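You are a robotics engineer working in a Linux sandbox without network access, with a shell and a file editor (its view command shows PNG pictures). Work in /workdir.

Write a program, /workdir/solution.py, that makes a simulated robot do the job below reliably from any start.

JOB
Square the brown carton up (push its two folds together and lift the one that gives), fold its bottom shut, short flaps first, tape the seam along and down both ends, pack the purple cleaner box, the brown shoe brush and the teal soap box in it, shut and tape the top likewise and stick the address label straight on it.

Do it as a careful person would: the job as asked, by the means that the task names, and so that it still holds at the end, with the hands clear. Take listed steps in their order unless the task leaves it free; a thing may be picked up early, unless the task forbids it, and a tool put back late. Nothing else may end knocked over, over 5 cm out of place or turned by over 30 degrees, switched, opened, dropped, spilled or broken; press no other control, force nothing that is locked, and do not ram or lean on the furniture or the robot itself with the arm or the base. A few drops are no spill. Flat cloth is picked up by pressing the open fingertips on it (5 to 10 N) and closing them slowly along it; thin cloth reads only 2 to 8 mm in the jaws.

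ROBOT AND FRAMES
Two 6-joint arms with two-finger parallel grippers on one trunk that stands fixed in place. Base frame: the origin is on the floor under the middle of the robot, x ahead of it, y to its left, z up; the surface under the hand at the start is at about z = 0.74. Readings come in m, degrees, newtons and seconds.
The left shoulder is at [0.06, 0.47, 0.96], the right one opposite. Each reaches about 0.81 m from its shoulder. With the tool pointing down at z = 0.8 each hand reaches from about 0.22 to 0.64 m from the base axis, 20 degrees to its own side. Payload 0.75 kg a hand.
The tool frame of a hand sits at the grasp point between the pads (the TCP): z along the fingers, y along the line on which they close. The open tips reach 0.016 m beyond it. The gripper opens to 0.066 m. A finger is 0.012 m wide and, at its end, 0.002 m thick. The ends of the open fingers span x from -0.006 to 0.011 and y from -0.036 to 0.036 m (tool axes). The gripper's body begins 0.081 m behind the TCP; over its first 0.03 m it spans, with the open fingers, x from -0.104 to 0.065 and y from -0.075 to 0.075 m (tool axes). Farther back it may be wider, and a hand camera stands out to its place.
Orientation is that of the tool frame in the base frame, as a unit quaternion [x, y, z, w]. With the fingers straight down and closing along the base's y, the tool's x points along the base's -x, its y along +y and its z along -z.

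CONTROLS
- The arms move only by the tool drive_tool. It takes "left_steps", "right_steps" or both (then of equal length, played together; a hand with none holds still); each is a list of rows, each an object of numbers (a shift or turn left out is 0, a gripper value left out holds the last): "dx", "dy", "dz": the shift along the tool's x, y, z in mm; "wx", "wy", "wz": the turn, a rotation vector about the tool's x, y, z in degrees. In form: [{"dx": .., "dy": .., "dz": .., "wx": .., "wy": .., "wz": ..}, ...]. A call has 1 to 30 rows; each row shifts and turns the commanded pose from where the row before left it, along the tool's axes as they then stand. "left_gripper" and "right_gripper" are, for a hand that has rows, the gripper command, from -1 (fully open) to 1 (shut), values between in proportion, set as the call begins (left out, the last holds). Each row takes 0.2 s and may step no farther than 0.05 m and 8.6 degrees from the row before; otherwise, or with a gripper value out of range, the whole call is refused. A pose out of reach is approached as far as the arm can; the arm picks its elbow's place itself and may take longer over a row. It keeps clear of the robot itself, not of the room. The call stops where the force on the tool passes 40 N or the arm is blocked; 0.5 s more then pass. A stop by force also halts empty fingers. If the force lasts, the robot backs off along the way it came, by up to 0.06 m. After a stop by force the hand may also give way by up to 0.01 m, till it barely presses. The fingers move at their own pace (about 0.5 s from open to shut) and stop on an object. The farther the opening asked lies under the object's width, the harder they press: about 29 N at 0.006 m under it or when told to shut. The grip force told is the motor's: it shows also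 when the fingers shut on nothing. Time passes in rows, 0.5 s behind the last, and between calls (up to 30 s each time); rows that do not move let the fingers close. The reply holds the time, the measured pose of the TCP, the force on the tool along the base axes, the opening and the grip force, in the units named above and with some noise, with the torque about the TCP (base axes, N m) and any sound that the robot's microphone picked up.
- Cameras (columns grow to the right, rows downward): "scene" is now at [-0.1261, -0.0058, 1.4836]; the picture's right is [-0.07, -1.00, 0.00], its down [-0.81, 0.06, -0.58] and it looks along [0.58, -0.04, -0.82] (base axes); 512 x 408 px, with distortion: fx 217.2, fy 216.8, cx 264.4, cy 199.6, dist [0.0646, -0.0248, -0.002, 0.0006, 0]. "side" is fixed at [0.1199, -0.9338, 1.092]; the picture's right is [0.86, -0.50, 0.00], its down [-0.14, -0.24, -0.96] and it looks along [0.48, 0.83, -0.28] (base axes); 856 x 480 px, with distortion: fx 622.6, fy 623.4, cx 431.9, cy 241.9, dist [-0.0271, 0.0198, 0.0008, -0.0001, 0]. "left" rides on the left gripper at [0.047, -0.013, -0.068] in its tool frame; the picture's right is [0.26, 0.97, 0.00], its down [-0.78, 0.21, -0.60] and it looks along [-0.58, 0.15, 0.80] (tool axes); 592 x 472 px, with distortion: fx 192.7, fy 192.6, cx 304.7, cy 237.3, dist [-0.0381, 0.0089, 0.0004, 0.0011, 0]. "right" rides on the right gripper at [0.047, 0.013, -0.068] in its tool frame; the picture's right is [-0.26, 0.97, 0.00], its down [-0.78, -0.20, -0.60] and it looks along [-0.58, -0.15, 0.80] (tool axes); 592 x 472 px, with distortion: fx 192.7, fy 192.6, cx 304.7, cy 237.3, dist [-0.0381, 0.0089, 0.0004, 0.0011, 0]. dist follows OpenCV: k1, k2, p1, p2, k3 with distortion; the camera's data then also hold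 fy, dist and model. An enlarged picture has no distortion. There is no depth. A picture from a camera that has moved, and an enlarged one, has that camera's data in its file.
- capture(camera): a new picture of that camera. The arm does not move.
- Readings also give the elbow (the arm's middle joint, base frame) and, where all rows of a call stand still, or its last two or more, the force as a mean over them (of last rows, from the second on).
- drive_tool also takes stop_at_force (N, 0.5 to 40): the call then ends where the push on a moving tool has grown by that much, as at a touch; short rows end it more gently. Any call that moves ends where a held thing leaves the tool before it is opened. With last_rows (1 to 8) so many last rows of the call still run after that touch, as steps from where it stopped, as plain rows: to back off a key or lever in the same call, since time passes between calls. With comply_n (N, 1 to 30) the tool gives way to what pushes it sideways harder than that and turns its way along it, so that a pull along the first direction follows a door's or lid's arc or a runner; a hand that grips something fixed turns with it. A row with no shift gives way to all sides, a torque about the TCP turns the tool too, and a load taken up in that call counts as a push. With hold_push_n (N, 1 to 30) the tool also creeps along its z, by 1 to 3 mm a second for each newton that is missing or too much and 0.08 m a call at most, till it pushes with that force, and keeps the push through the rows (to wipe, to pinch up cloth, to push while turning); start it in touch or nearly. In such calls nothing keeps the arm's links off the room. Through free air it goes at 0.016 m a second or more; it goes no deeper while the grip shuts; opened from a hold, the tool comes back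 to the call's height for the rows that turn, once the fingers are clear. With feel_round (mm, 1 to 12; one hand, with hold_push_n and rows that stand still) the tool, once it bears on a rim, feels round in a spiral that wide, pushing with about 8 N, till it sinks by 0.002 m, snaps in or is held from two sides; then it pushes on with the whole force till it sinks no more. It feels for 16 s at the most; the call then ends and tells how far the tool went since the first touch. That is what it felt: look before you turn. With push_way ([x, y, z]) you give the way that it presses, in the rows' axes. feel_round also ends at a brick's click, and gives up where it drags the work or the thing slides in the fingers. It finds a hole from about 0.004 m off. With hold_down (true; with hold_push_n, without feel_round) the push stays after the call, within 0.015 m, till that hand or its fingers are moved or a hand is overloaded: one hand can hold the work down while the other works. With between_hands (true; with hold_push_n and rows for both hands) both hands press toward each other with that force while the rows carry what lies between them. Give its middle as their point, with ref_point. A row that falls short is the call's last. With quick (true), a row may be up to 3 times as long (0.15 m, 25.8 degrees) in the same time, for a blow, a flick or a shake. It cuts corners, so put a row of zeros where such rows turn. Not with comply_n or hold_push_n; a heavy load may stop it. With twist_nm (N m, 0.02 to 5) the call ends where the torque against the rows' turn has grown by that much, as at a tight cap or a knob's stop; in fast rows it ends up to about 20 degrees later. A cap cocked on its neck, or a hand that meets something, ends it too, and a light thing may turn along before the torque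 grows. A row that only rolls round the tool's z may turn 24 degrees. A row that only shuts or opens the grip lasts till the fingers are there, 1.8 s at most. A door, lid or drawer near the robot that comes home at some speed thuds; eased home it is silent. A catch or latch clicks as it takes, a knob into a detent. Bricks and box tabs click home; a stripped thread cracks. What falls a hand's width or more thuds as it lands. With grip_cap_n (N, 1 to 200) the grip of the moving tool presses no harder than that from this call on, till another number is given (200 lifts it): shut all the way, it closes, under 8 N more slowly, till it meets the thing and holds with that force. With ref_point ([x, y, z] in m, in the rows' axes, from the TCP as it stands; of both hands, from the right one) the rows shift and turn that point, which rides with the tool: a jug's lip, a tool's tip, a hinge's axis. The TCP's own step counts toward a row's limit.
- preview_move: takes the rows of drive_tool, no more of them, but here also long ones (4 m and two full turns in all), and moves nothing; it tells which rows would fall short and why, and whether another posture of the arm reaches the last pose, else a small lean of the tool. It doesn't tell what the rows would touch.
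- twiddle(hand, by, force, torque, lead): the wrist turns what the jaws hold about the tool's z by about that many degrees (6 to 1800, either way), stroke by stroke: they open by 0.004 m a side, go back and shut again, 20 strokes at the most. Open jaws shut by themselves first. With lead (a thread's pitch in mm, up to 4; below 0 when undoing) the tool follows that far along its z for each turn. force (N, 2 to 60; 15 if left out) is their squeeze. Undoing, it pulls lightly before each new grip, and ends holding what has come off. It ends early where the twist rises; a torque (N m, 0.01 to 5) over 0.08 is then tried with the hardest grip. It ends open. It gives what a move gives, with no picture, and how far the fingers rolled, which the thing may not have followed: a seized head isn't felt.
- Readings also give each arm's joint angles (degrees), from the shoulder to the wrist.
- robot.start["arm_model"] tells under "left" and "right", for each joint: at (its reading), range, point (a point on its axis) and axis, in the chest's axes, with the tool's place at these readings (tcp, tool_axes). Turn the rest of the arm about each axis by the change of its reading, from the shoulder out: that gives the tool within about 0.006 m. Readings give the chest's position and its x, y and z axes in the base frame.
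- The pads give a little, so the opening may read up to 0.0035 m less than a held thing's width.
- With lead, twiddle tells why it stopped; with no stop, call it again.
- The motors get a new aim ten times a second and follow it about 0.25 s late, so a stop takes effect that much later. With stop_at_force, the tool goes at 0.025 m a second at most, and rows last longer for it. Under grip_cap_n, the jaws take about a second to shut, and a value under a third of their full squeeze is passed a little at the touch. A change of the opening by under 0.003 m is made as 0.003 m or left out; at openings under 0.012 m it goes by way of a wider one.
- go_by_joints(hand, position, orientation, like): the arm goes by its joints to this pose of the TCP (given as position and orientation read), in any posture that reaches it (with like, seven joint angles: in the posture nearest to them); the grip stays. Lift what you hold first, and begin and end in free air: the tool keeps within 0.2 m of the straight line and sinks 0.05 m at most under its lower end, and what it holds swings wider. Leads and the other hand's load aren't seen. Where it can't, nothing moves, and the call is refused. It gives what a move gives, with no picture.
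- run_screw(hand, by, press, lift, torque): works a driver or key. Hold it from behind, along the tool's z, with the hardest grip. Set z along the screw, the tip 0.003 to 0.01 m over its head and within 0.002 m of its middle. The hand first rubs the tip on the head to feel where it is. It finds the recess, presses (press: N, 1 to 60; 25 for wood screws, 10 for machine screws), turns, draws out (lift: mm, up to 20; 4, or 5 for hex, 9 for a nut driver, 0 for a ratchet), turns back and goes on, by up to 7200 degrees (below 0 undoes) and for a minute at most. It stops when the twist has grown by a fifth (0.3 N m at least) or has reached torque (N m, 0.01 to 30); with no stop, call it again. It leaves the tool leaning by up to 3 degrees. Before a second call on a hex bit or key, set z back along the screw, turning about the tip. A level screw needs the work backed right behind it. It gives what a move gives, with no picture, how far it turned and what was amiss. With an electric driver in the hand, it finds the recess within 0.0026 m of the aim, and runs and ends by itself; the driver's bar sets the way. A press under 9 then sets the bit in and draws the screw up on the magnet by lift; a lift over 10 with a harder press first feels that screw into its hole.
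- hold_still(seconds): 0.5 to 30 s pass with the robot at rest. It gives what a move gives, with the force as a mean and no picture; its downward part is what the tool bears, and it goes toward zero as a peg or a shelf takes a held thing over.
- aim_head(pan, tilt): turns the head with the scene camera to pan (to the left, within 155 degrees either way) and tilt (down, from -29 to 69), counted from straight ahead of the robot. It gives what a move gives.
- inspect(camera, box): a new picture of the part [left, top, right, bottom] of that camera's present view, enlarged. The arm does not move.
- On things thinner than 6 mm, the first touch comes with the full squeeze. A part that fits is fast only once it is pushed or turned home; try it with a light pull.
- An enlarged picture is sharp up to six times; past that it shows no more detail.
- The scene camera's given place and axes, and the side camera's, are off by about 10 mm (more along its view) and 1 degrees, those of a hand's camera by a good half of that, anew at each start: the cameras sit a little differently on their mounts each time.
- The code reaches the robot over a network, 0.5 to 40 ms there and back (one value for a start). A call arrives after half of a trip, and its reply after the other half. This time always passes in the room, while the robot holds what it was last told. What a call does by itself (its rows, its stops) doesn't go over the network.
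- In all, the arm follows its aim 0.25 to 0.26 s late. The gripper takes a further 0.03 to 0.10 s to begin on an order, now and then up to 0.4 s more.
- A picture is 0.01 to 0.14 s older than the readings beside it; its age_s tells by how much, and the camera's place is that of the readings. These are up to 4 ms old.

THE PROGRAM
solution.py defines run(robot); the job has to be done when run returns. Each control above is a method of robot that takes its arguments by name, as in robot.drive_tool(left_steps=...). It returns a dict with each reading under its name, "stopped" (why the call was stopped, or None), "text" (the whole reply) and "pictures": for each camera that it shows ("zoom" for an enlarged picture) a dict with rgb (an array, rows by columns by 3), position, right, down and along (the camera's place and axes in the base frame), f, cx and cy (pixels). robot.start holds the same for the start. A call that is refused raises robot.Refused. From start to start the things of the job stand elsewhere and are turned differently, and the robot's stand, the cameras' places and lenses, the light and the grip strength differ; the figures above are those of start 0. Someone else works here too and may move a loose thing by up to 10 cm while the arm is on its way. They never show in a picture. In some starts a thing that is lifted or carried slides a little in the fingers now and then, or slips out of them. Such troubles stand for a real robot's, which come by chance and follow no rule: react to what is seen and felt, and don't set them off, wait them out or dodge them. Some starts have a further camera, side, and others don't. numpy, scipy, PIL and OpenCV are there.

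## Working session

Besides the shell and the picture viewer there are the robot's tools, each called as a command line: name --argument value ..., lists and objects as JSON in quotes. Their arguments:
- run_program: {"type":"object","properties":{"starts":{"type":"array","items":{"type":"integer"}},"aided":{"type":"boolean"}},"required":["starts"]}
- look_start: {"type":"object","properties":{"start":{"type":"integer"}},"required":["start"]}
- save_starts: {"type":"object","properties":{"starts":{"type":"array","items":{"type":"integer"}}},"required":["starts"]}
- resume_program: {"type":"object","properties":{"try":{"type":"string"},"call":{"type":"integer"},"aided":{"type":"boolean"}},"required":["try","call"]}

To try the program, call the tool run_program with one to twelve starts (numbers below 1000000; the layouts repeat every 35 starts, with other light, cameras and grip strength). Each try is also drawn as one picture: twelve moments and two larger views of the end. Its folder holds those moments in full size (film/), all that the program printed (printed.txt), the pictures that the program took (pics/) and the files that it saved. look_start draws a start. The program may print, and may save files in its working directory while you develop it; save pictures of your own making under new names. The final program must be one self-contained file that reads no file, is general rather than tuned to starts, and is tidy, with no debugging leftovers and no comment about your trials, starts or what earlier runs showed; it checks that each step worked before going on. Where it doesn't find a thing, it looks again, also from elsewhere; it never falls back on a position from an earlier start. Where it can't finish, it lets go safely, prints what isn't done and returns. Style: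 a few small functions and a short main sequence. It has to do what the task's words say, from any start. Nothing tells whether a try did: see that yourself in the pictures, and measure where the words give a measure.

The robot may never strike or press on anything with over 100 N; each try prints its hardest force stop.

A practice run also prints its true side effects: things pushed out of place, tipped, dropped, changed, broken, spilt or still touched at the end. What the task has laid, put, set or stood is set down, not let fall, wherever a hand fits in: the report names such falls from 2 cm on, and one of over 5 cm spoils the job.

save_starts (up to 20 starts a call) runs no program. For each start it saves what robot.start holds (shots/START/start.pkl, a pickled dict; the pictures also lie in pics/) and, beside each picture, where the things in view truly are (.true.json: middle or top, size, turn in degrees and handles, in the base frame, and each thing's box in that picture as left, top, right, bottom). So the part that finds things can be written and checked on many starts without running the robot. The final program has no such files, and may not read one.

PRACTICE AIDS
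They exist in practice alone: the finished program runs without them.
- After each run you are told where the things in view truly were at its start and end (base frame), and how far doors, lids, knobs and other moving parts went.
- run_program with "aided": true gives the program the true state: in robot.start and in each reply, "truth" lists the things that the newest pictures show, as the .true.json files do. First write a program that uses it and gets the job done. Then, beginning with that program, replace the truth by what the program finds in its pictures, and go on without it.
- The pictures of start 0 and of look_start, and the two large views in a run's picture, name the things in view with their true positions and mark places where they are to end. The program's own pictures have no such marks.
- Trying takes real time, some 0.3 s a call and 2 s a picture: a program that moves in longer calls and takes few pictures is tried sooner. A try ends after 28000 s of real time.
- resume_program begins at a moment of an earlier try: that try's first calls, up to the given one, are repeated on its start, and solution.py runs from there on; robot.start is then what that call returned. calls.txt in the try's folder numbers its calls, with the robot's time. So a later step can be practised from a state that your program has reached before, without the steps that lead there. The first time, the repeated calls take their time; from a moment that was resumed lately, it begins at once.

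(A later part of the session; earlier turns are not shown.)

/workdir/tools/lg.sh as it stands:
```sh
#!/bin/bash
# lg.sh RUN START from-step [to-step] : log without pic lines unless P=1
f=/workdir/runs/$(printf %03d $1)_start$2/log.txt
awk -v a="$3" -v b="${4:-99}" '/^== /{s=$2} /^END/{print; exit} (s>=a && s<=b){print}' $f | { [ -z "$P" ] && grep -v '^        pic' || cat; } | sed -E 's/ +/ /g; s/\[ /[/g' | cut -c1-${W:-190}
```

```bash
cd /workdir; cat src/i_erect.py; cd tools; ./lg.sh 84 11 2 2 | cut -c1-190 | head -48; grep -l "left the tool" /workdir/runs/*/log.txt
```

```text
# ------------------------------------------------------------------ squaring the carton and standing it up

def both(pose_of):
    return {hand: pose_of(hand) for hand in SIDE}


def pressing_flat(sleeve, hands):
    """Fingertips on the flat carton: the right ones on its middle, or those of each hand near a fold."""
    places = {LEFT: (-.08, 210), RIGHT: (.17, 270)} if LEFT in hands else {RIGHT: (.085, 270)}
    return {hand: leaning(hand, by_tip(sleeve.at(along, 0, TABLE + .013), frame(-UP, heading(sleeve.yaw + roll)[0])))
            for hand, (along, roll) in places.items()}


def slide_flat(job):
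    """Slides the flat carton to where both folds are free; it takes both hands to turn it."""
    rig, spot = job.rig, squaring_spot(job)
    for _ in range(5):
        if job.find_carton().is_at(spot, .012, 7):
            return
        upright = all(-pressing_flat(s, SIDE)[LEFT][1][2, 2] > cos(19) for s in (job.carton, spot))
        jaws = {LEFT: 0, RIGHT: OPEN} if upright and abs(job.carton.yaw - spot.yaw) > 5 else {RIGHT: OPEN}
        sleeve = job.approach(job.carton, lambda s: raised(pressing_flat(s, jaws), .1), jaws=jaws)
        clear_of_feeder = replace(sleeve.toward(spot, .3), x=spot.x + (sleeve.x - spot.x) * .3)
        rig.move(raised(pressing_flat(sleeve, jaws), .025))
        lift = rig.touch(pressing_flat(sleeve, jaws))
        rig.move(*(pushing({hand: shifted(pose, UP * lift[hand]) for hand, pose in pressing_flat(s, jaws).items()},
                           -10 * UP) for s in (sleeve, clear_of_feeder, spot)), step=.015)
        rig.move(raised(pressing_flat(spot, jaws), .14))
        job.carton = spot
    if not job.find_carton().is_at(spot, .025, 10):
        raise Failed("the flat carton does not slide to its place")


def at_fold(sleeve, hand, tilt, along, height):
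    """The shut left fingers, or the lower of the open right ones, pointing at a fold of the lying carton."""
    u, v = heading(sleeve.yaw)
    R = frame(tilted(SIDE[hand] * u, tilt), -v)
    return by_tip(sleeve.at(along, 0, TABLE + height) + R[:, 1] * (OPEN / 2 if hand == RIGHT else 0), R)


def shearing(sleeve, shear, lift, slack=0.0):
    """The left hand as a stop at one fold, and the right one on the arc of the fold that gives."""
    tilt, along, height = (np.interp(shear, (18, 40, 60, 90, 100, 108, 124), values) for values in (
        (40, 40, 45, 62, 62, 62, 62), (-.104, -.109, -.114, -.114, -.12, -.17, -.28),
        (.002, .002, .004, .03, .03, .07, .14)))
    radius, press = np.interp(shear, (15, 60), (.15, .146)) + slack, np.interp(shear, (15, 40, 70), (.01, .006, .002))
    return {LEFT: at_fold(sleeve, LEFT, tilt, along - slack, height + lift[LEFT]),
            RIGHT: at_fold(sleeve, RIGHT, 35, HALF_LENGTH + radius * cos(shear) - press,
                           .004 + radius * sin(shear) + lift[RIGHT])}


def beside_folds(sleeve, height):
    return {LEFT: at_fold(sleeve, LEFT, 40, -.128, height), RIGHT: at_fold(sleeve, RIGHT, 35, .278, height)}


def square_up(job):
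    """Pushes the folds together, lifts the right one, and bends the carton past square, as it springs back."""
    rig = job.rig
    if job.find_carton(replace(job.carton, shear=job.carton.shear + 1)).shear < 12:
        job.carton = replace(job.carton, shear=2)
        slide_flat(job)
    sleeve = job.approach(job.carton, lambda s: beside_folds(s, .1), jaws={LEFT: 0, RIGHT: OPEN})
    rig.move(beside_folds(sleeve, .025))
    lift, first = rig.touch(beside_folds(sleeve, 0)), min(sleeve.shear, 80)
    rig.move(beside_folds(sleeve, .012 + .15 * sin(first - 2)) | {LEFT: beside_folds(sleeve, .01)[LEFT]}, step=.02)
    rig.move(shearing(sleeve, first, lift, .02), step=.015, settle=True)
    rig.move(*(shearing(sleeve, first + more, lift) for more in (0, 5, 10, 16, 23)), step=.007)
    if rig.lag(LEFT) + rig.lag(RIGHT) > .026:
        raise Failed("the folds do not give")
    job.carton = replace(sleeve, shear=60)
    rig.move(*(shearing(sleeve, shear, lift) for shear in range(36, 141, 8) if shear > first + 23), step=.018)
    rig.wait(12)
    rig.move(*({RIGHT: shearing(sleeve, shear, lift, slack)[RIGHT]} for shear, slack in (
        (128, .014), (115, .024), (100, .03), (85, .04), (65, .09))), step=.025)
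    if not 80 < job.find_carton(replace(sleeve, shear=90)).shear < 104:
        raise Failed("the carton is not square")


def pinching(pivot, yaw, upright, dip, back=0.0):
    """Both hands on the short bottom flaps of the carton, turned up so far about the far edge of its front wall."""
    u, v, up = (rot_z(yaw) @ rot_x(-upright)).T
    middle, way = pivot - v * (HALF_TUBE + .095 + back) + up * (.079 + back), v * cos(dip) - up * sin(dip)
    return both(lambda hand: by_tip(middle - SIDE[hand] * u * .112, frame(way + SIDE[hand] * u * .2, -up)))


def far_edge(sleeve):
    return sleeve.at(HALF_WIDTH * cos(sleeve.shear), HALF_TUBE)


def standing(sleeve, spot, dip, part):
    """The hands part of the way to standing the carton at this spot; it rocks upright from there."""
    pivot = far_edge(sleeve) * (1 - part) + spot.at(0, -.079) * part + UP * .025
    return pinching(pivot, sleeve.toward(spot, part).yaw, 79 * part, dip)


def best_dip(sleeve, spot):
    """How steeply the hands are to point down: enough to keep off the robot's platform, and within their reach."""
    def margin(dip):
        poses = [*pinching(far_edge(sleeve), sleeve.yaw, 0, dip).items(), *standing(sleeve, spot, dip, 1).items()]
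        return min(.012, *(min(off_platform(pose), spare_reach(hand, pose)) for hand, pose in poses))

    return max(range(24, 66, 2), key=margin)


def stand_up(job):
    """Stands the carton on its top flaps."""
    rig, spot = job.rig, Box(job.edge + .105, 0, -90)
    if isinstance(job.carton, Box):
        return

    def before_flaps(sleeve, back):
        return pinching(far_edge(sleeve), sleeve.yaw, 0, best_dip(sleeve, spot), back)

    rig.move(at_least(rig.poses(), 1.0))
    sleeve = job.approach(job.carton, lambda s: raised(before_flaps(s, .035), .12), jaws=dict.fromkeys(SIDE, .04))
    rig.move(before_flaps(sleeve, .035), settle=True)
    rig.move(before_flaps(sleeve, 0), step=.012, settle=True)
    rig.take(SIDE, .001, .014)
    dip = best_dip(sleeve, spot)
    path = [standing(sleeve, spot, dip, part) for part in np.linspace(0, 1, 7)]
    job.put_back = lambda: rig.move(path[0], raised(path[0], -.02), step=.02)
    rig.move(*path, step=.025, settle=True)
    job.put_back, job.carton = None, spot
    with suppress(Stopped):
        rig.move(raised(path[-1], -.022), step=.005)
    rig.grip(dict.fromkeys(SIDE, .04))
    rig.move(raised(standing(sleeve, spot, min(dip, 36), 1), .045), step=.02)
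    job.find_carton()
== 2 square_up after call 108 t=136.9 real 139
 find pic35 square_up:3 carton (0.430 -0.059 -101) 0.1s
 find pic36 slide_flat:4 carton (0.428 -0.059 -102) 0.1s
 111 141.4 slide_flat:8 d18 L[-2 -4 1] w0 F30 R[0 -1 0] w66 F11 
 find pic37 slide_flat:8 carton (0.429 -0.059 -102) err[-1 -3 0] | c[0.415 -0.129 0.746] yaw-100.7 uz-0.00 vz0.00 th2 0.1s
 113 142.6 slide_flat:10 d3 L[0 -4 0] w0 F24 R[1 -3 -1] w66 F5 
 114 143.9 slide_flat:11 d3 L[0 0 0] w0 F31 R[1 -2 -2] w66 F4 
 115 144.9 slide_flat:11 d2 L[0 -1 0] w0 F8 R[1 -3 -2] w66 F6 
 116 145.8 slide_flat:11 d2 L[1 0 0] w0 F8 R[1 -2 0] w66 F6 
 117 146.7 slide_flat:11 d2 L[1 0 1] w0 F5 R[1 -2 2] w65 F14 
 118 147.6 slide_flat:11 d2 L[1 -1 3] w0 F9 
 119 148.7 slide_flat:11 d2 L[2 0 6] w0 F11 
 120 151.4 slide_flat:12 d11 L[3 -7 12] w0 F20 R[9 -1 9] w65 F20 
 121 152.9 slide_flat:14 d5 L[-6 1 -2] w0 F8 R[-1 0 1] w66 F5 
 find pic38 slide_flat:4 carton (0.341 -0.011 -87) err[-2 -1 0] | c[0.347 -0.084 0.746] yaw-86.5 uz-0.00 vz0.00 th2 0.1s
 123 155.8 square_up:6 d11 L[1 -1 1] w0 F15 R[0 0 2] w66 F12 
 find pic39 square_up:6 carton (0.341 -0.011 -87) err[-2 -1 0] | c[0.347 -0.084 0.746] yaw-86.5 uz-0.00 vz0.00 th2 0.1s
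 125 157.0 square_up:7 d3 L[1 -2 -1] w0 F11 R[0 -2 0] w66 F5 
 126 158.1 square_up:8 d3 L[0 -2 0] w0 F12 R[1 -1 -1] w66 F6 
 127 159.0 square_up:8 d2 L[0 -2 0] w0 F11 R[1 -2 -1] w66 F10 
 128 160.0 square_up:8 d2 L[0 -2 1] w0 F17 R[2 -1 1] w66 F14 
 129 160.9 square_up:8 d2 L[1 -3 5] w0 F28 R[2 -2 5] w65 F29 
 130 161.9 square_up:9 d2 L[-1 0 -1] w0 F16 R[-1 -2 0] w66 F12 
 131 162.8 square_up:10 d2 L[0 1 -1] w0 F12 R[-1 -1 -1] w66 F10 
 132 164.1 square_up:11 d14 L[1 18 -1] w0 F4 R[1 -25 -60] w66 F6 stopped in row 4 (left hand): at 42 N
!! square_up: stopped in row 4 (left hand): the force on the tool passed its limit at 42 N (t
 133 165.2 tried:3 d3 L[-1 0 0] w0 F3 R[-1 -1 -1] w66 F4 
 134 166.6 tried:3 d4 L[-1 1 -4] w0 F15 R[-2 -2 -1] w66 F12 
 135 168.9 tried:3 d8 L[0 4 -5] w0 F9 R[-4 -6 2] w66 F7 
 136 170.3 tried:3 g0 L[-56 131 -3] w0 F9 
 137 171.8 tried:3 g0 R[-74 -79 5] w66 F9 
 find pic40 square_up:3 carton (0.340 -0.006 -87) shear3 err[-4 0 2] | c[0.347 -0.081 0.746] yaw-86.8 uz0.00 vz0.00 th2 0.1s
 find pic41 slide_flat:4 carton (0.341 -0.007 -87) err[-3 -1 0] | c[0.347 -0.081 0.746] yaw-86.8 uz0.00 vz0.00 th2 0.1s
 140 174.7 square_up:6 d11 L[-1 1 -3] w0 F12 R[-4 0 -2] w66 F6 
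 find pic42 square_up:6 carton (0.341 -0.007 -87) err[-2 -1 0] | c[0.347 -0.081 0.746] yaw-86.7 uz-0.00 vz0.00 th2 0.1s
 142 175.9 square_up:7 d3 L[2 1 -1] w0 F12 R[-2 0 1] w66 F5 
 143 177.1 square_up:8 d3 L[1 0 0] w0 F12 R[0 0 0] w66 F7 
 144 178.0 square_up:8 d2 L[1 0 0] w0 F8 R[-1 0 -2] w66 F10 
 145 178.9 square_up:8 d2 L[1 0 2] w0 F11 R[-1 0 1] w66 F18 
 146 179.8 square_up:8 d2 L[1 -1 6] w0 F26 R[0 0 5] w66 F30 
 147 180.8 square_up:9 d2 L[1 3 0] w0 F14 R[-3 1 0] w66 F12 
 148 181.7 square_up:10 d2 L[-2 2 0] w0 F11 R[0 -1 -2] w66 F9 
 149 182.5 square_up:10 d1 L[1 -1 -1] w0 F12 R[-1 1 0] w66 F9 
 150 184.2 square_up:11 d14 L[2 6 -2] w0 F4 R[4 -21 -58] w66 F2 stopped in row 6 (left hand): at 40 N
!! square_up: stopped in row 6 (left hand): the force on the tool passed its limit at 40 N (t
 151 185.3 tried:3 d3 L[0 0 0] w0 F1 R[0 0 0] w66 F3 
 152 186.6 tried:3 d4 L[-1 0 -3] w0 F15 R[0 -1 -2] w66 F13 
 153 188.8 tried:3 d8 L[2 1 -5] w0 F8 R[-2 -1 -4] w66 F6 
/workdir/runs/073_start1/log.txt
/workdir/runs/081_start1/log.txt
/workdir/runs/084_start0/log.txt
/workdir/runs/084_start14/log.txt
```

```bash
cd /workdir/runs; for d in 084_* 083_* 082_*; do echo -n "$d "; grep -h "square_up:11" $d/log.txt | head -1| cut -c1-140; done 2>/dev/null | grep square; grep -h -B1 -A0 "square_up:6 carton" 084_*/log.txt | grep find | cut -c1-150; grep -n "left the tool" */log.txt | cut -c1-200
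```

```text
084_start0  153  206.7 square_up:11         d14 L[ 5  4 -2] w0 F9 R[ 3 -8  1] w66 F12 
084_start10  126  161.9 square_up:11         d14 L[ 7  5 -1] w0 F13 R[ 3 -6  3] w66 F11 
084_start11  132  164.1 square_up:11         d14 L[ 1 18 -1] w0 F4 R[  1 -25 -60] w66 F6 stopped in row 4 (left hand):  at 42 N
084_start12  136  171.8 square_up:11         d14 L[7 4 0] w0 F11 R[ 3 -7  1] w66 F10 
084_start14  132  168.2 square_up:11         d14 L[5 4 1] w0 F12 R[ 6 -6  3] w66 F11 
084_start15  120  145.6 square_up:11         d14 L[ 3  6 -2] w0 F13 R[ 3 -6 -1] w66 F11 
084_start3  118  155.5 square_up:11         d14 L[ 5  5 -2] w0 F10 R[ 5 -7  3] w66 F10 
084_start5  123  159.7 square_up:11         d14 L[ 3  5 -2] w0 F13 R[ 4 -6  1] w66 F11 
084_start6  137  170.5 square_up:11         d14 L[5 6 0] w0 F17 R[ 1 -9 -2] w66 F11 
084_start7  130  166.3 square_up:11         d14 L[3 5 0] w0 F12 R[ 3 -7 -1] w66 F12 
084_start8  127  160.6 square_up:11         d14 L[ 5  5 -1] w0 F11 R[ 2 -6  0] w66 F11 
084_start9  117  150.3 square_up:11         d14 L[ 5  5 -2] w0 F12 R[ 2 -5  2] w66 F11 
     find pic41 square_up:6 carton (0.345 -0.112 -88) err[-2 -3  0] | c[ 0.349 -0.184  0.746] yaw-87.6 uz-0.00 vz0.00 th2  0.1s
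     find pic39 square_up:6 carton (0.345 -0.115 -90) err[-5  2  0] | c[ 0.351 -0.191  0.746] yaw-89.6 uz0.00 vz0.00 th2  0.1s
     find pic39 square_up:6 carton (0.341 -0.011 -87) err[-2 -1  0] | c[ 0.347 -0.084  0.746] yaw-86.5 uz-0.00 vz0.00 th2  0.1s
     find pic42 square_up:6 carton (0.341 -0.007 -87) err[-2 -1  0] | c[ 0.347 -0.081  0.746] yaw-86.7 uz-0.00 vz0.00 th2  0.1s
     find pic45 square_up:6 carton (0.342 -0.004 -87) err[-2 -1  0] | c[ 0.349 -0.078  0.746] yaw-86.2 uz-0.00 vz0.00 th2  0.1s
     find pic41 square_up:6 carton (0.386 -0.070 -88) err[-6 -6  0] | c[ 0.396 -0.139  0.746] yaw-87.3 uz-0.00 vz-0.00 th2  0.1s
     find pic39 square_up:6 carton (0.339 -0.105 -90) err[-5  0  0] | c[ 0.345 -0.18   0.746] yaw-89.6 uz0.00 vz0.00 th2  0.1s
     find pic37 square_up:6 carton (0.344 0.005 -88) err[-4  2  0] | c[ 0.35  -0.072  0.746] yaw-88.5 uz-0.00 vz0.00 th2  0.1s
     find pic37 square_up:6 carton (0.350 -0.114 -89) err[1 4 0] | c[ 0.351 -0.193  0.746] yaw-88.8 uz-0.00 vz0.00 th2  0.1s
     find pic37 square_up:6 carton (0.338 0.025 -84) err[-6 -4  0] | c[ 0.353 -0.045  0.746] yaw-82.8 uz-0.00 vz-0.00 th2  0.1s
     find pic41 square_up:6 carton (0.445 -0.103 -90) err[1 1 0] | c[ 0.444 -0.179  0.746] yaw-89.7 uz-0.00 vz0.00 th2  0.1s
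     find pic39 square_up:6 carton (0.349 -0.019 -86) err[-3  1  0] | c[ 0.356 -0.095  0.746] yaw-86.2 uz0.00 vz0.00 th2  0.1s
     find pic39 square_up:6 carton (0.356 -0.037 -88) err[6 3 0] | c[ 0.353 -0.115  0.746] yaw-88.9 uz-0.00 vz0.00 th2  0.1s
     find pic37 square_up:6 carton (0.345 -0.118 -89) err[ 1 -4  0] | c[ 0.345 -0.189  0.746] yaw-89.4 uz0.00 vz0.00 th2  0.1s
073_start1/log.txt:80: 101  101.7 take_good:17         d7  L[ -2   0 -45] w0 F2 stopped in row 6 (left hand): the held thing left the tool
073_start1/log.txt:82:!! park: stopped in row 6 (left hand): the held thing left the tool; the commanded pose is no
081_start1/log.txt:385: 399  538.1 take_good:17         d7  L[ -1  -2 -38] w0 F1 stopped in row 6 (left hand): the held thing left the tool
081_start1/log.txt:386:!! pack: stopped in row 6 (left hand): the held thing left the tool; the commanded pose is no
081_start1/log.txt:443: 454  602.6 take_good:17         d7  L[ -1  -2 -58] w0 F3 stopped in row 5 (left hand): the held thing left the tool
081_start1/log.txt:444:!! pack: stopped in row 5 (left hand): the held thing left the tool; the commanded pose is no
084_start0/log.txt:255: 271  375.8 far_end:3            d4  R[1 0 6] w0 F1 heard: thud stopped in row 4 (right hand): the held thing left the tool
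084_start0/log.txt:257:!! seal_bottom: stopped in row 4 (right hand): the held thing left the tool; the commanded po
084_start14/log.txt:181: 198  289.6 take_gun:8           d11 R[  2   1 -99] w0 F2 stopped in row 7 (right hand): the held thing left the tool
084_start14/log.txt:182:!! seal_bottom: stopped in row 7 (right hand): the held thing left the tool; the commanded po
084_start14/log.txt:448: 463  587.3 lay_gun_down:6       d30 R[13 33 59] w0 F5 heard: thud stopped in row 26 (right hand): the held thing left the tool
084_start14/log.txt:449:!! seal_bottom: stopped in row 26 (right hand): the held thing left the tool; the commanded p
```

```bash
cd /workdir; grep -n "132\b" runs/084_start11/calls.txt | head -3
```

```text
132:132 164.1 s drive_tool
```

```bash
cd /workdir/tools; ./lg.sh 84 6 3 6 | grep -v "^ *[0-9]* [0-9.]* [a-z_]*:[0-9]* d[12] " | cut -c1-170 | awk '/== 3/,/== 4/' | head -24; ./lg.sh 84 6 6 6 | cut -c1-150 | awk '/far_end:2/{f=1} f' | head -24;  grep -B4 -A1 "stopped" ../runs/084_start0/log.txt | head -7 | cut -c1-170;  grep -B4 -A1 "stopped" ../runs/084_start12/log.txt | head -7 | cut -c1-170
```

```text
== 3 stand_up after call 142 t=194.1 real 205
 143 195.7 stand_up:9 d4 L[0 1 2] w0 F7 R[-1 1 -2] w66 F7 
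 144 200.3 stand_up:10 d20 L[-1 -1 -2] w40 F5 R[0 2 -1] w40 F12 
 find pic43 stand_up:10 carton (0.451 -0.093 -89) shear92 err[3 3 0] | c[0.448 -0.094 0.819] yaw-89.4 uz-0.00 vz0.00 th92 0.1s
 146 201.9 stand_up:11 d5 L[-1 -1 -1] w40 F4 R[0 0 -1] w40 F6 
 147 203.6 stand_up:12 d6 L[1 0 -1] w40 F11 R[0 1 -2] w40 F10 
 148 205.1 stand_up:13 d3 L[6 3 -2] w3 F12 R[4 -4 -2] w3 F10 
 149 208.7 stand_up:17 d15 L[4 7 -3] w3 F28 R[5 -6 -4] w3 F27 
 152 211.8 stand_up:20 d6 L[2 5 2] w4 F24 R[4 -4 0] w4 F25 
 153 214.5 stand_up:21 d3 L[9 15 1] w40 F10 R[-5 8 3] w40 F28 out of reach, approached as far as the arm can: row 1 (row 1: the arm can't take that pose from this posture
!! stand_up: a pose is out of reach
 154 215.8 tried:3 d3 L[-1 0 1] w66 F15 R[0 0 0] w66 F16 
 155 217.3 tried:3 d4 L[-17 -23 10] w66 F2 R[-3 0 10] w66 F7 
 157 220.4 tried:3 g0 L[-138 164 2] w66 F12 
 158 222.6 tried:3 g0 R[-140 -242 1] w66 F12 
== 4 crease_bottom after call 158 t=222.6 real 234
 246 340.4 far_end:2 d5 R[1 -2 0] w22 F13 
 roller pic71 TRUE[151 -14 55] -4 lean18 bb91 bt12 fb91
 gun cap9 sag38 skew0 roller[0.156 0.034 0.112] [2 0 5]
 line pic72 [153 -15 60] -4 > [153 -15 60] -4 TRUE[154 -13 55] -3 lean18
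 250 341.8 far_end:2 d2 R[2 0 -8] w22 F35 
 roller pic73 TRUE[146 1 47] 0 lean17 bb91 bt12 fb91
 252 342.6 far_end:2 d1 R[1 -1 -3] w22 F15 
 253 343.3 far_end:2 d1 R[-1 1 0] w22 F11 
 254 344.8 far_end:3 d5 R[0 -1 4] w22 F31 
 roller pic74 TRUE[147 0 -41] 0 lean4 bb91 bt12 fb91
 256 345.5 far_end:3 d1 R[0 0 2] w22 F10 
 257 346.2 far_end:3 d1 R[1 0 -4] w22 F15 
 258 347.7 far_end:4 d5 R[8 -10 -4] w22 F36 
 roller pic75 TRUE[125 -3 -55] 1 lean1 bb91 bt11 fb91
 260 349.2 far_end:4 d7 R[19 -13 -41] w22 F10 stopped in row 5 (right hand): at 40 N
 roller pic76 TRUE[126 0 -58] 2 lean2 bb91 bt7 fb91
 262 350.9 far_end:4 d6 L[6 -10 35] w66 F36 
 roller pic77 TRUE[125 -15 -55] 1 lean1 bb91 bt18 fb91
 264 354.3 far_end:5 d15 R[14 -4 -37] w22 F28 stopped in row 15 (right hand): at 40 N
 roller pic78 TRUE[124 -2 -14] 2 lean6 bb91 bt15 fb91
 266 355.8 far_end:5 d5 L[4 -9 35] w66 F26 
 roller pic79 TRUE[125 -4 -12] 3 lean6 bb91 bt19 fb91
 find pic80 far_end:6 carton (0.456 -0.040 -18) err[2 -2 2] | c[0.453 -0.038 0.859] yaw-19.0 uz0.00 vz-1.00 th90 bb91 bt19 fb91 lb102 rb100 0.1s
 269 357.1 seam:2 d3 R[2 2 -18] w22 F11 
  89  113.5 carry_to:2           d21 L[ 3  3 -1] w44 F8 
  90  115.2 set_down:2           d6  L[-1  4 -1] w44 F5 
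  91  115.9 set_down:2           d1  L[-1  2 -3] w44 F12 
  92  116.6 set_down:2           d1  L[ 0 -1  1] w44 F12 
  93  118.9 set_down:3           d7  L[ 3  0 11] w44 F5 stopped in row 7 (left hand):  at 40 N
!! park: stopped in row 7 (left hand): the force on the tool passed its limit at 40 N (the re
  94  120.6 carry_to:1           d6  L[-1  0 -2] w44 F7 
     find pic28 take_good:8 cleaner box (0.341 0.128 66) err[ 2 -7] -3 z0.761 tilt0 0.1s
  50   54.7 take_good:13         d3  L[-2 -2  1] w60 F6 
  51   55.4 take_good:13         d1  L[-1 -1 -1] w60 F6 
  52   56.8 take_good:14         d4  L[ 4 -5 20] w59 F30 
  53   57.7 take_good:14         d1  L[ 6 -6 20] w60 F3 stopped in row 1 (left hand):  at 44 N
!! park: stopped in row 1 (left hand): the force on the tool passed its limit at 44 N (the re
  54   59.0 tried:3              d3  L[ 0 -1  0] w66 F1 R[0 0 0] w66 F1 
```

```bash
cd /workdir; sed -n 1,125p src/h_goods.py
```

```text
# ------------------------------------------------------------------ the goods

PACKING = {     # its place along and across the carton; the hand's lean and shift along it, and its tilt to the side
    CLEANER.name: ((0, -.041), (15, 0), 15),
    BRUSH.name: ((-.048, .017), (0, .016), 0),
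    SOAP.name: ((.056, .017), (28, -.012), 0)}
CARRY, OVER_FLAPS = .15, .19


def holding(good, lean, shift, tilt=0):
    """The left hand across one of the goods."""
    u = heading(good.yaw)[0]
    tips = good.at(shift, 0, TABLE + (.016 if good.size[2] > .04 else .006 + .008 * sin(lean)))
    return by_tip(tips, turn(-u * tilt) @ frame(tilted(u, lean), -u))


def opening_for(good):
    return min(good.size[1] + .018, OPEN)


def grasp_room(good, hold, obstacles):
    """The clearance of the open hand on its way down to this grasp; below 0 if it can't be had."""
    pose = holding(good, *hold)
    if not reachable(LEFT, pose) or not reachable(LEFT, leaning(LEFT, shifted(pose, UP * CARRY))):
        return -1.0
    return min(hand_clearance(shifted(pose, UP * up), opening_for(good), obstacles) for up in (0, .025, .05))


def best_grasp(job, good, holds):
    """Of these holds, taken from either end, the first with enough room: its room, the thing so turned, the hold."""
    obstacles = job.obstacles(good)
    ends = [replace(good, yaw=wrap(good.yaw + 45 + half) - 45) for half in (0, 180)]
    ends.sort(key=lambda end: abs(end.yaw + 45))
    return max(((min(grasp_room(end, hold, obstacles), .005), end, hold) for hold in holds for end in ends),
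               key=lambda grasp: grasp[0])


def any_grasp(job, good):
    shifts = (0, good.size[0] / 4, -good.size[0] / 4)
    return best_grasp(job, good, [(lean, shift) for shift in shifts for lean in (0, 15, 28)])


def take_good(job, good, choose):
    """Picks a thing up with the grasp that choose(thing) gives; returns the thing as it lay, and the hold."""
    rig = job.rig

    def hover(thing):
        _, end, hold = choose(thing)
        return raised({LEFT: holding(end, *hold)}, .11)

    job.goods[good.name] = job.approach(good, hover, jaws={LEFT: opening_for(good)})
    clearance, good, hold = choose(job.goods[good.name])
    if clearance < -.004:
        raise Failed(f"there is no room for the hand round the {good.name}")
    grasp = {LEFT: holding(good, *hold)}
    rig.swing(raised(grasp, .045), settle=True)
    rig.move(grasp, step=.015, settle=True)
    rig.take([LEFT], good.size[1] * .55, good.size[1] + .006)
    job.put_back = lambda: carry_to(job, good, grasp, OVER_FLAPS + .015)
    rig.move(raised(grasp, .04), raised(grasp, CARRY), step=.03)
    return good, hold


def set_down(job, good, place, slack=.018):
    rig = job.rig
    rig.move(raised(place, .035), step=.025, settle=True)
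    rig.move(place, step=.006)
    if not rig.holds() or rig.lag(LEFT) > .02:
        raise Failed(f"the {good.name} did not get to its place")
    job.put_back = None
    rig.grip({LEFT: min(rig.width(LEFT) + slack, OPEN)})
    rig.move(backed(place, .05), raised(backed(place, .09), .09), step=.03)


def carry_to(job, good, place, height):
    job.rig.move(at_least({LEFT: job.rig.pose(LEFT)}, place[LEFT][0][2] + height))
    job.rig.swing(raised(place, height))
    set_down(job, good, place)


def parking_spot(job, good, hold):
    """A free place to the left of the work, from which the thing can be taken for packing."""
    obstacles = job.obstacles(good)
    left_hand = Thing(*squaring_spot(job).at(-.21)[:2], 0, (.13, .21, 0))
    places = itertools.product(np.arange(job.edge + .05, .58, .02), np.arange(.26, .76, .01), (0, -90, 90))
    places = sorted(places, key=lambda p: math.hypot(p[0] - .4, p[1] - .25) + abs(p[2] + 45) / 3000)
    for margin, (x, y, yaw) in itertools.product((.013, .007, .001), places):
        spot = replace(good, x=x, y=y, yaw=yaw)
        points = spot.points()
        if (np.all(points.min(0)[:2] > (job.edge + .025, .24)) and left_hand.distance(points) > 0
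                and spot.distance(obstacles) > .03
                and min(grasp_room(spot, how, obstacles) for how in (hold, PACKING[good.name][1])) > margin):
            return spot
    raise Failed(f"there is no free place for the {good.name}")


def draw_out(job, good):
    """Draws a thing that the jaws can't get round away from the label feeder, with a fingertip on its top."""
    rig, away = job.rig, -heading(job.label.yaw)[0]

    def on_top(thing):
        return {LEFT: leaning(LEFT, by_tip(thing.at(z=TABLE + thing.size[2]), frame(tilted(-away, 13), away)))}

    good = job.approach(good, lambda thing: raised(backed(on_top(thing), .09), away * .02), jaws={LEFT: 0})
    rig.move(backed(on_top(good), .02), step=.02, settle=True)
    pressed = raised(on_top(good), rig.touch(on_top(good))[LEFT])
    drawn = raised(pressed, away * (.035 + good.size[0] / 2))
    rig.move(pushing(pressed, -7 * UP), pushing(drawn, -7 * UP), step=.01)
    rig.move(raised(drawn, .12))
    job.goods[good.name] = job.eyes.find(good.moved(away * .05))


def park(job, name):
    good = job.goods[name] = job.eyes.find(job.goods[name])
    if any_grasp(job, good)[0] < .002:
        draw_out(job, good)
    good, hold = take_good(job, job.goods[name], lambda thing: any_grasp(job, thing))
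    spot = parking_spot(job, good, hold)
    carry_to(job, good, raised({LEFT: holding(spot, *hold)}, .001), CARRY)
    job.goods[name] = spot


def clear_table(job):
```

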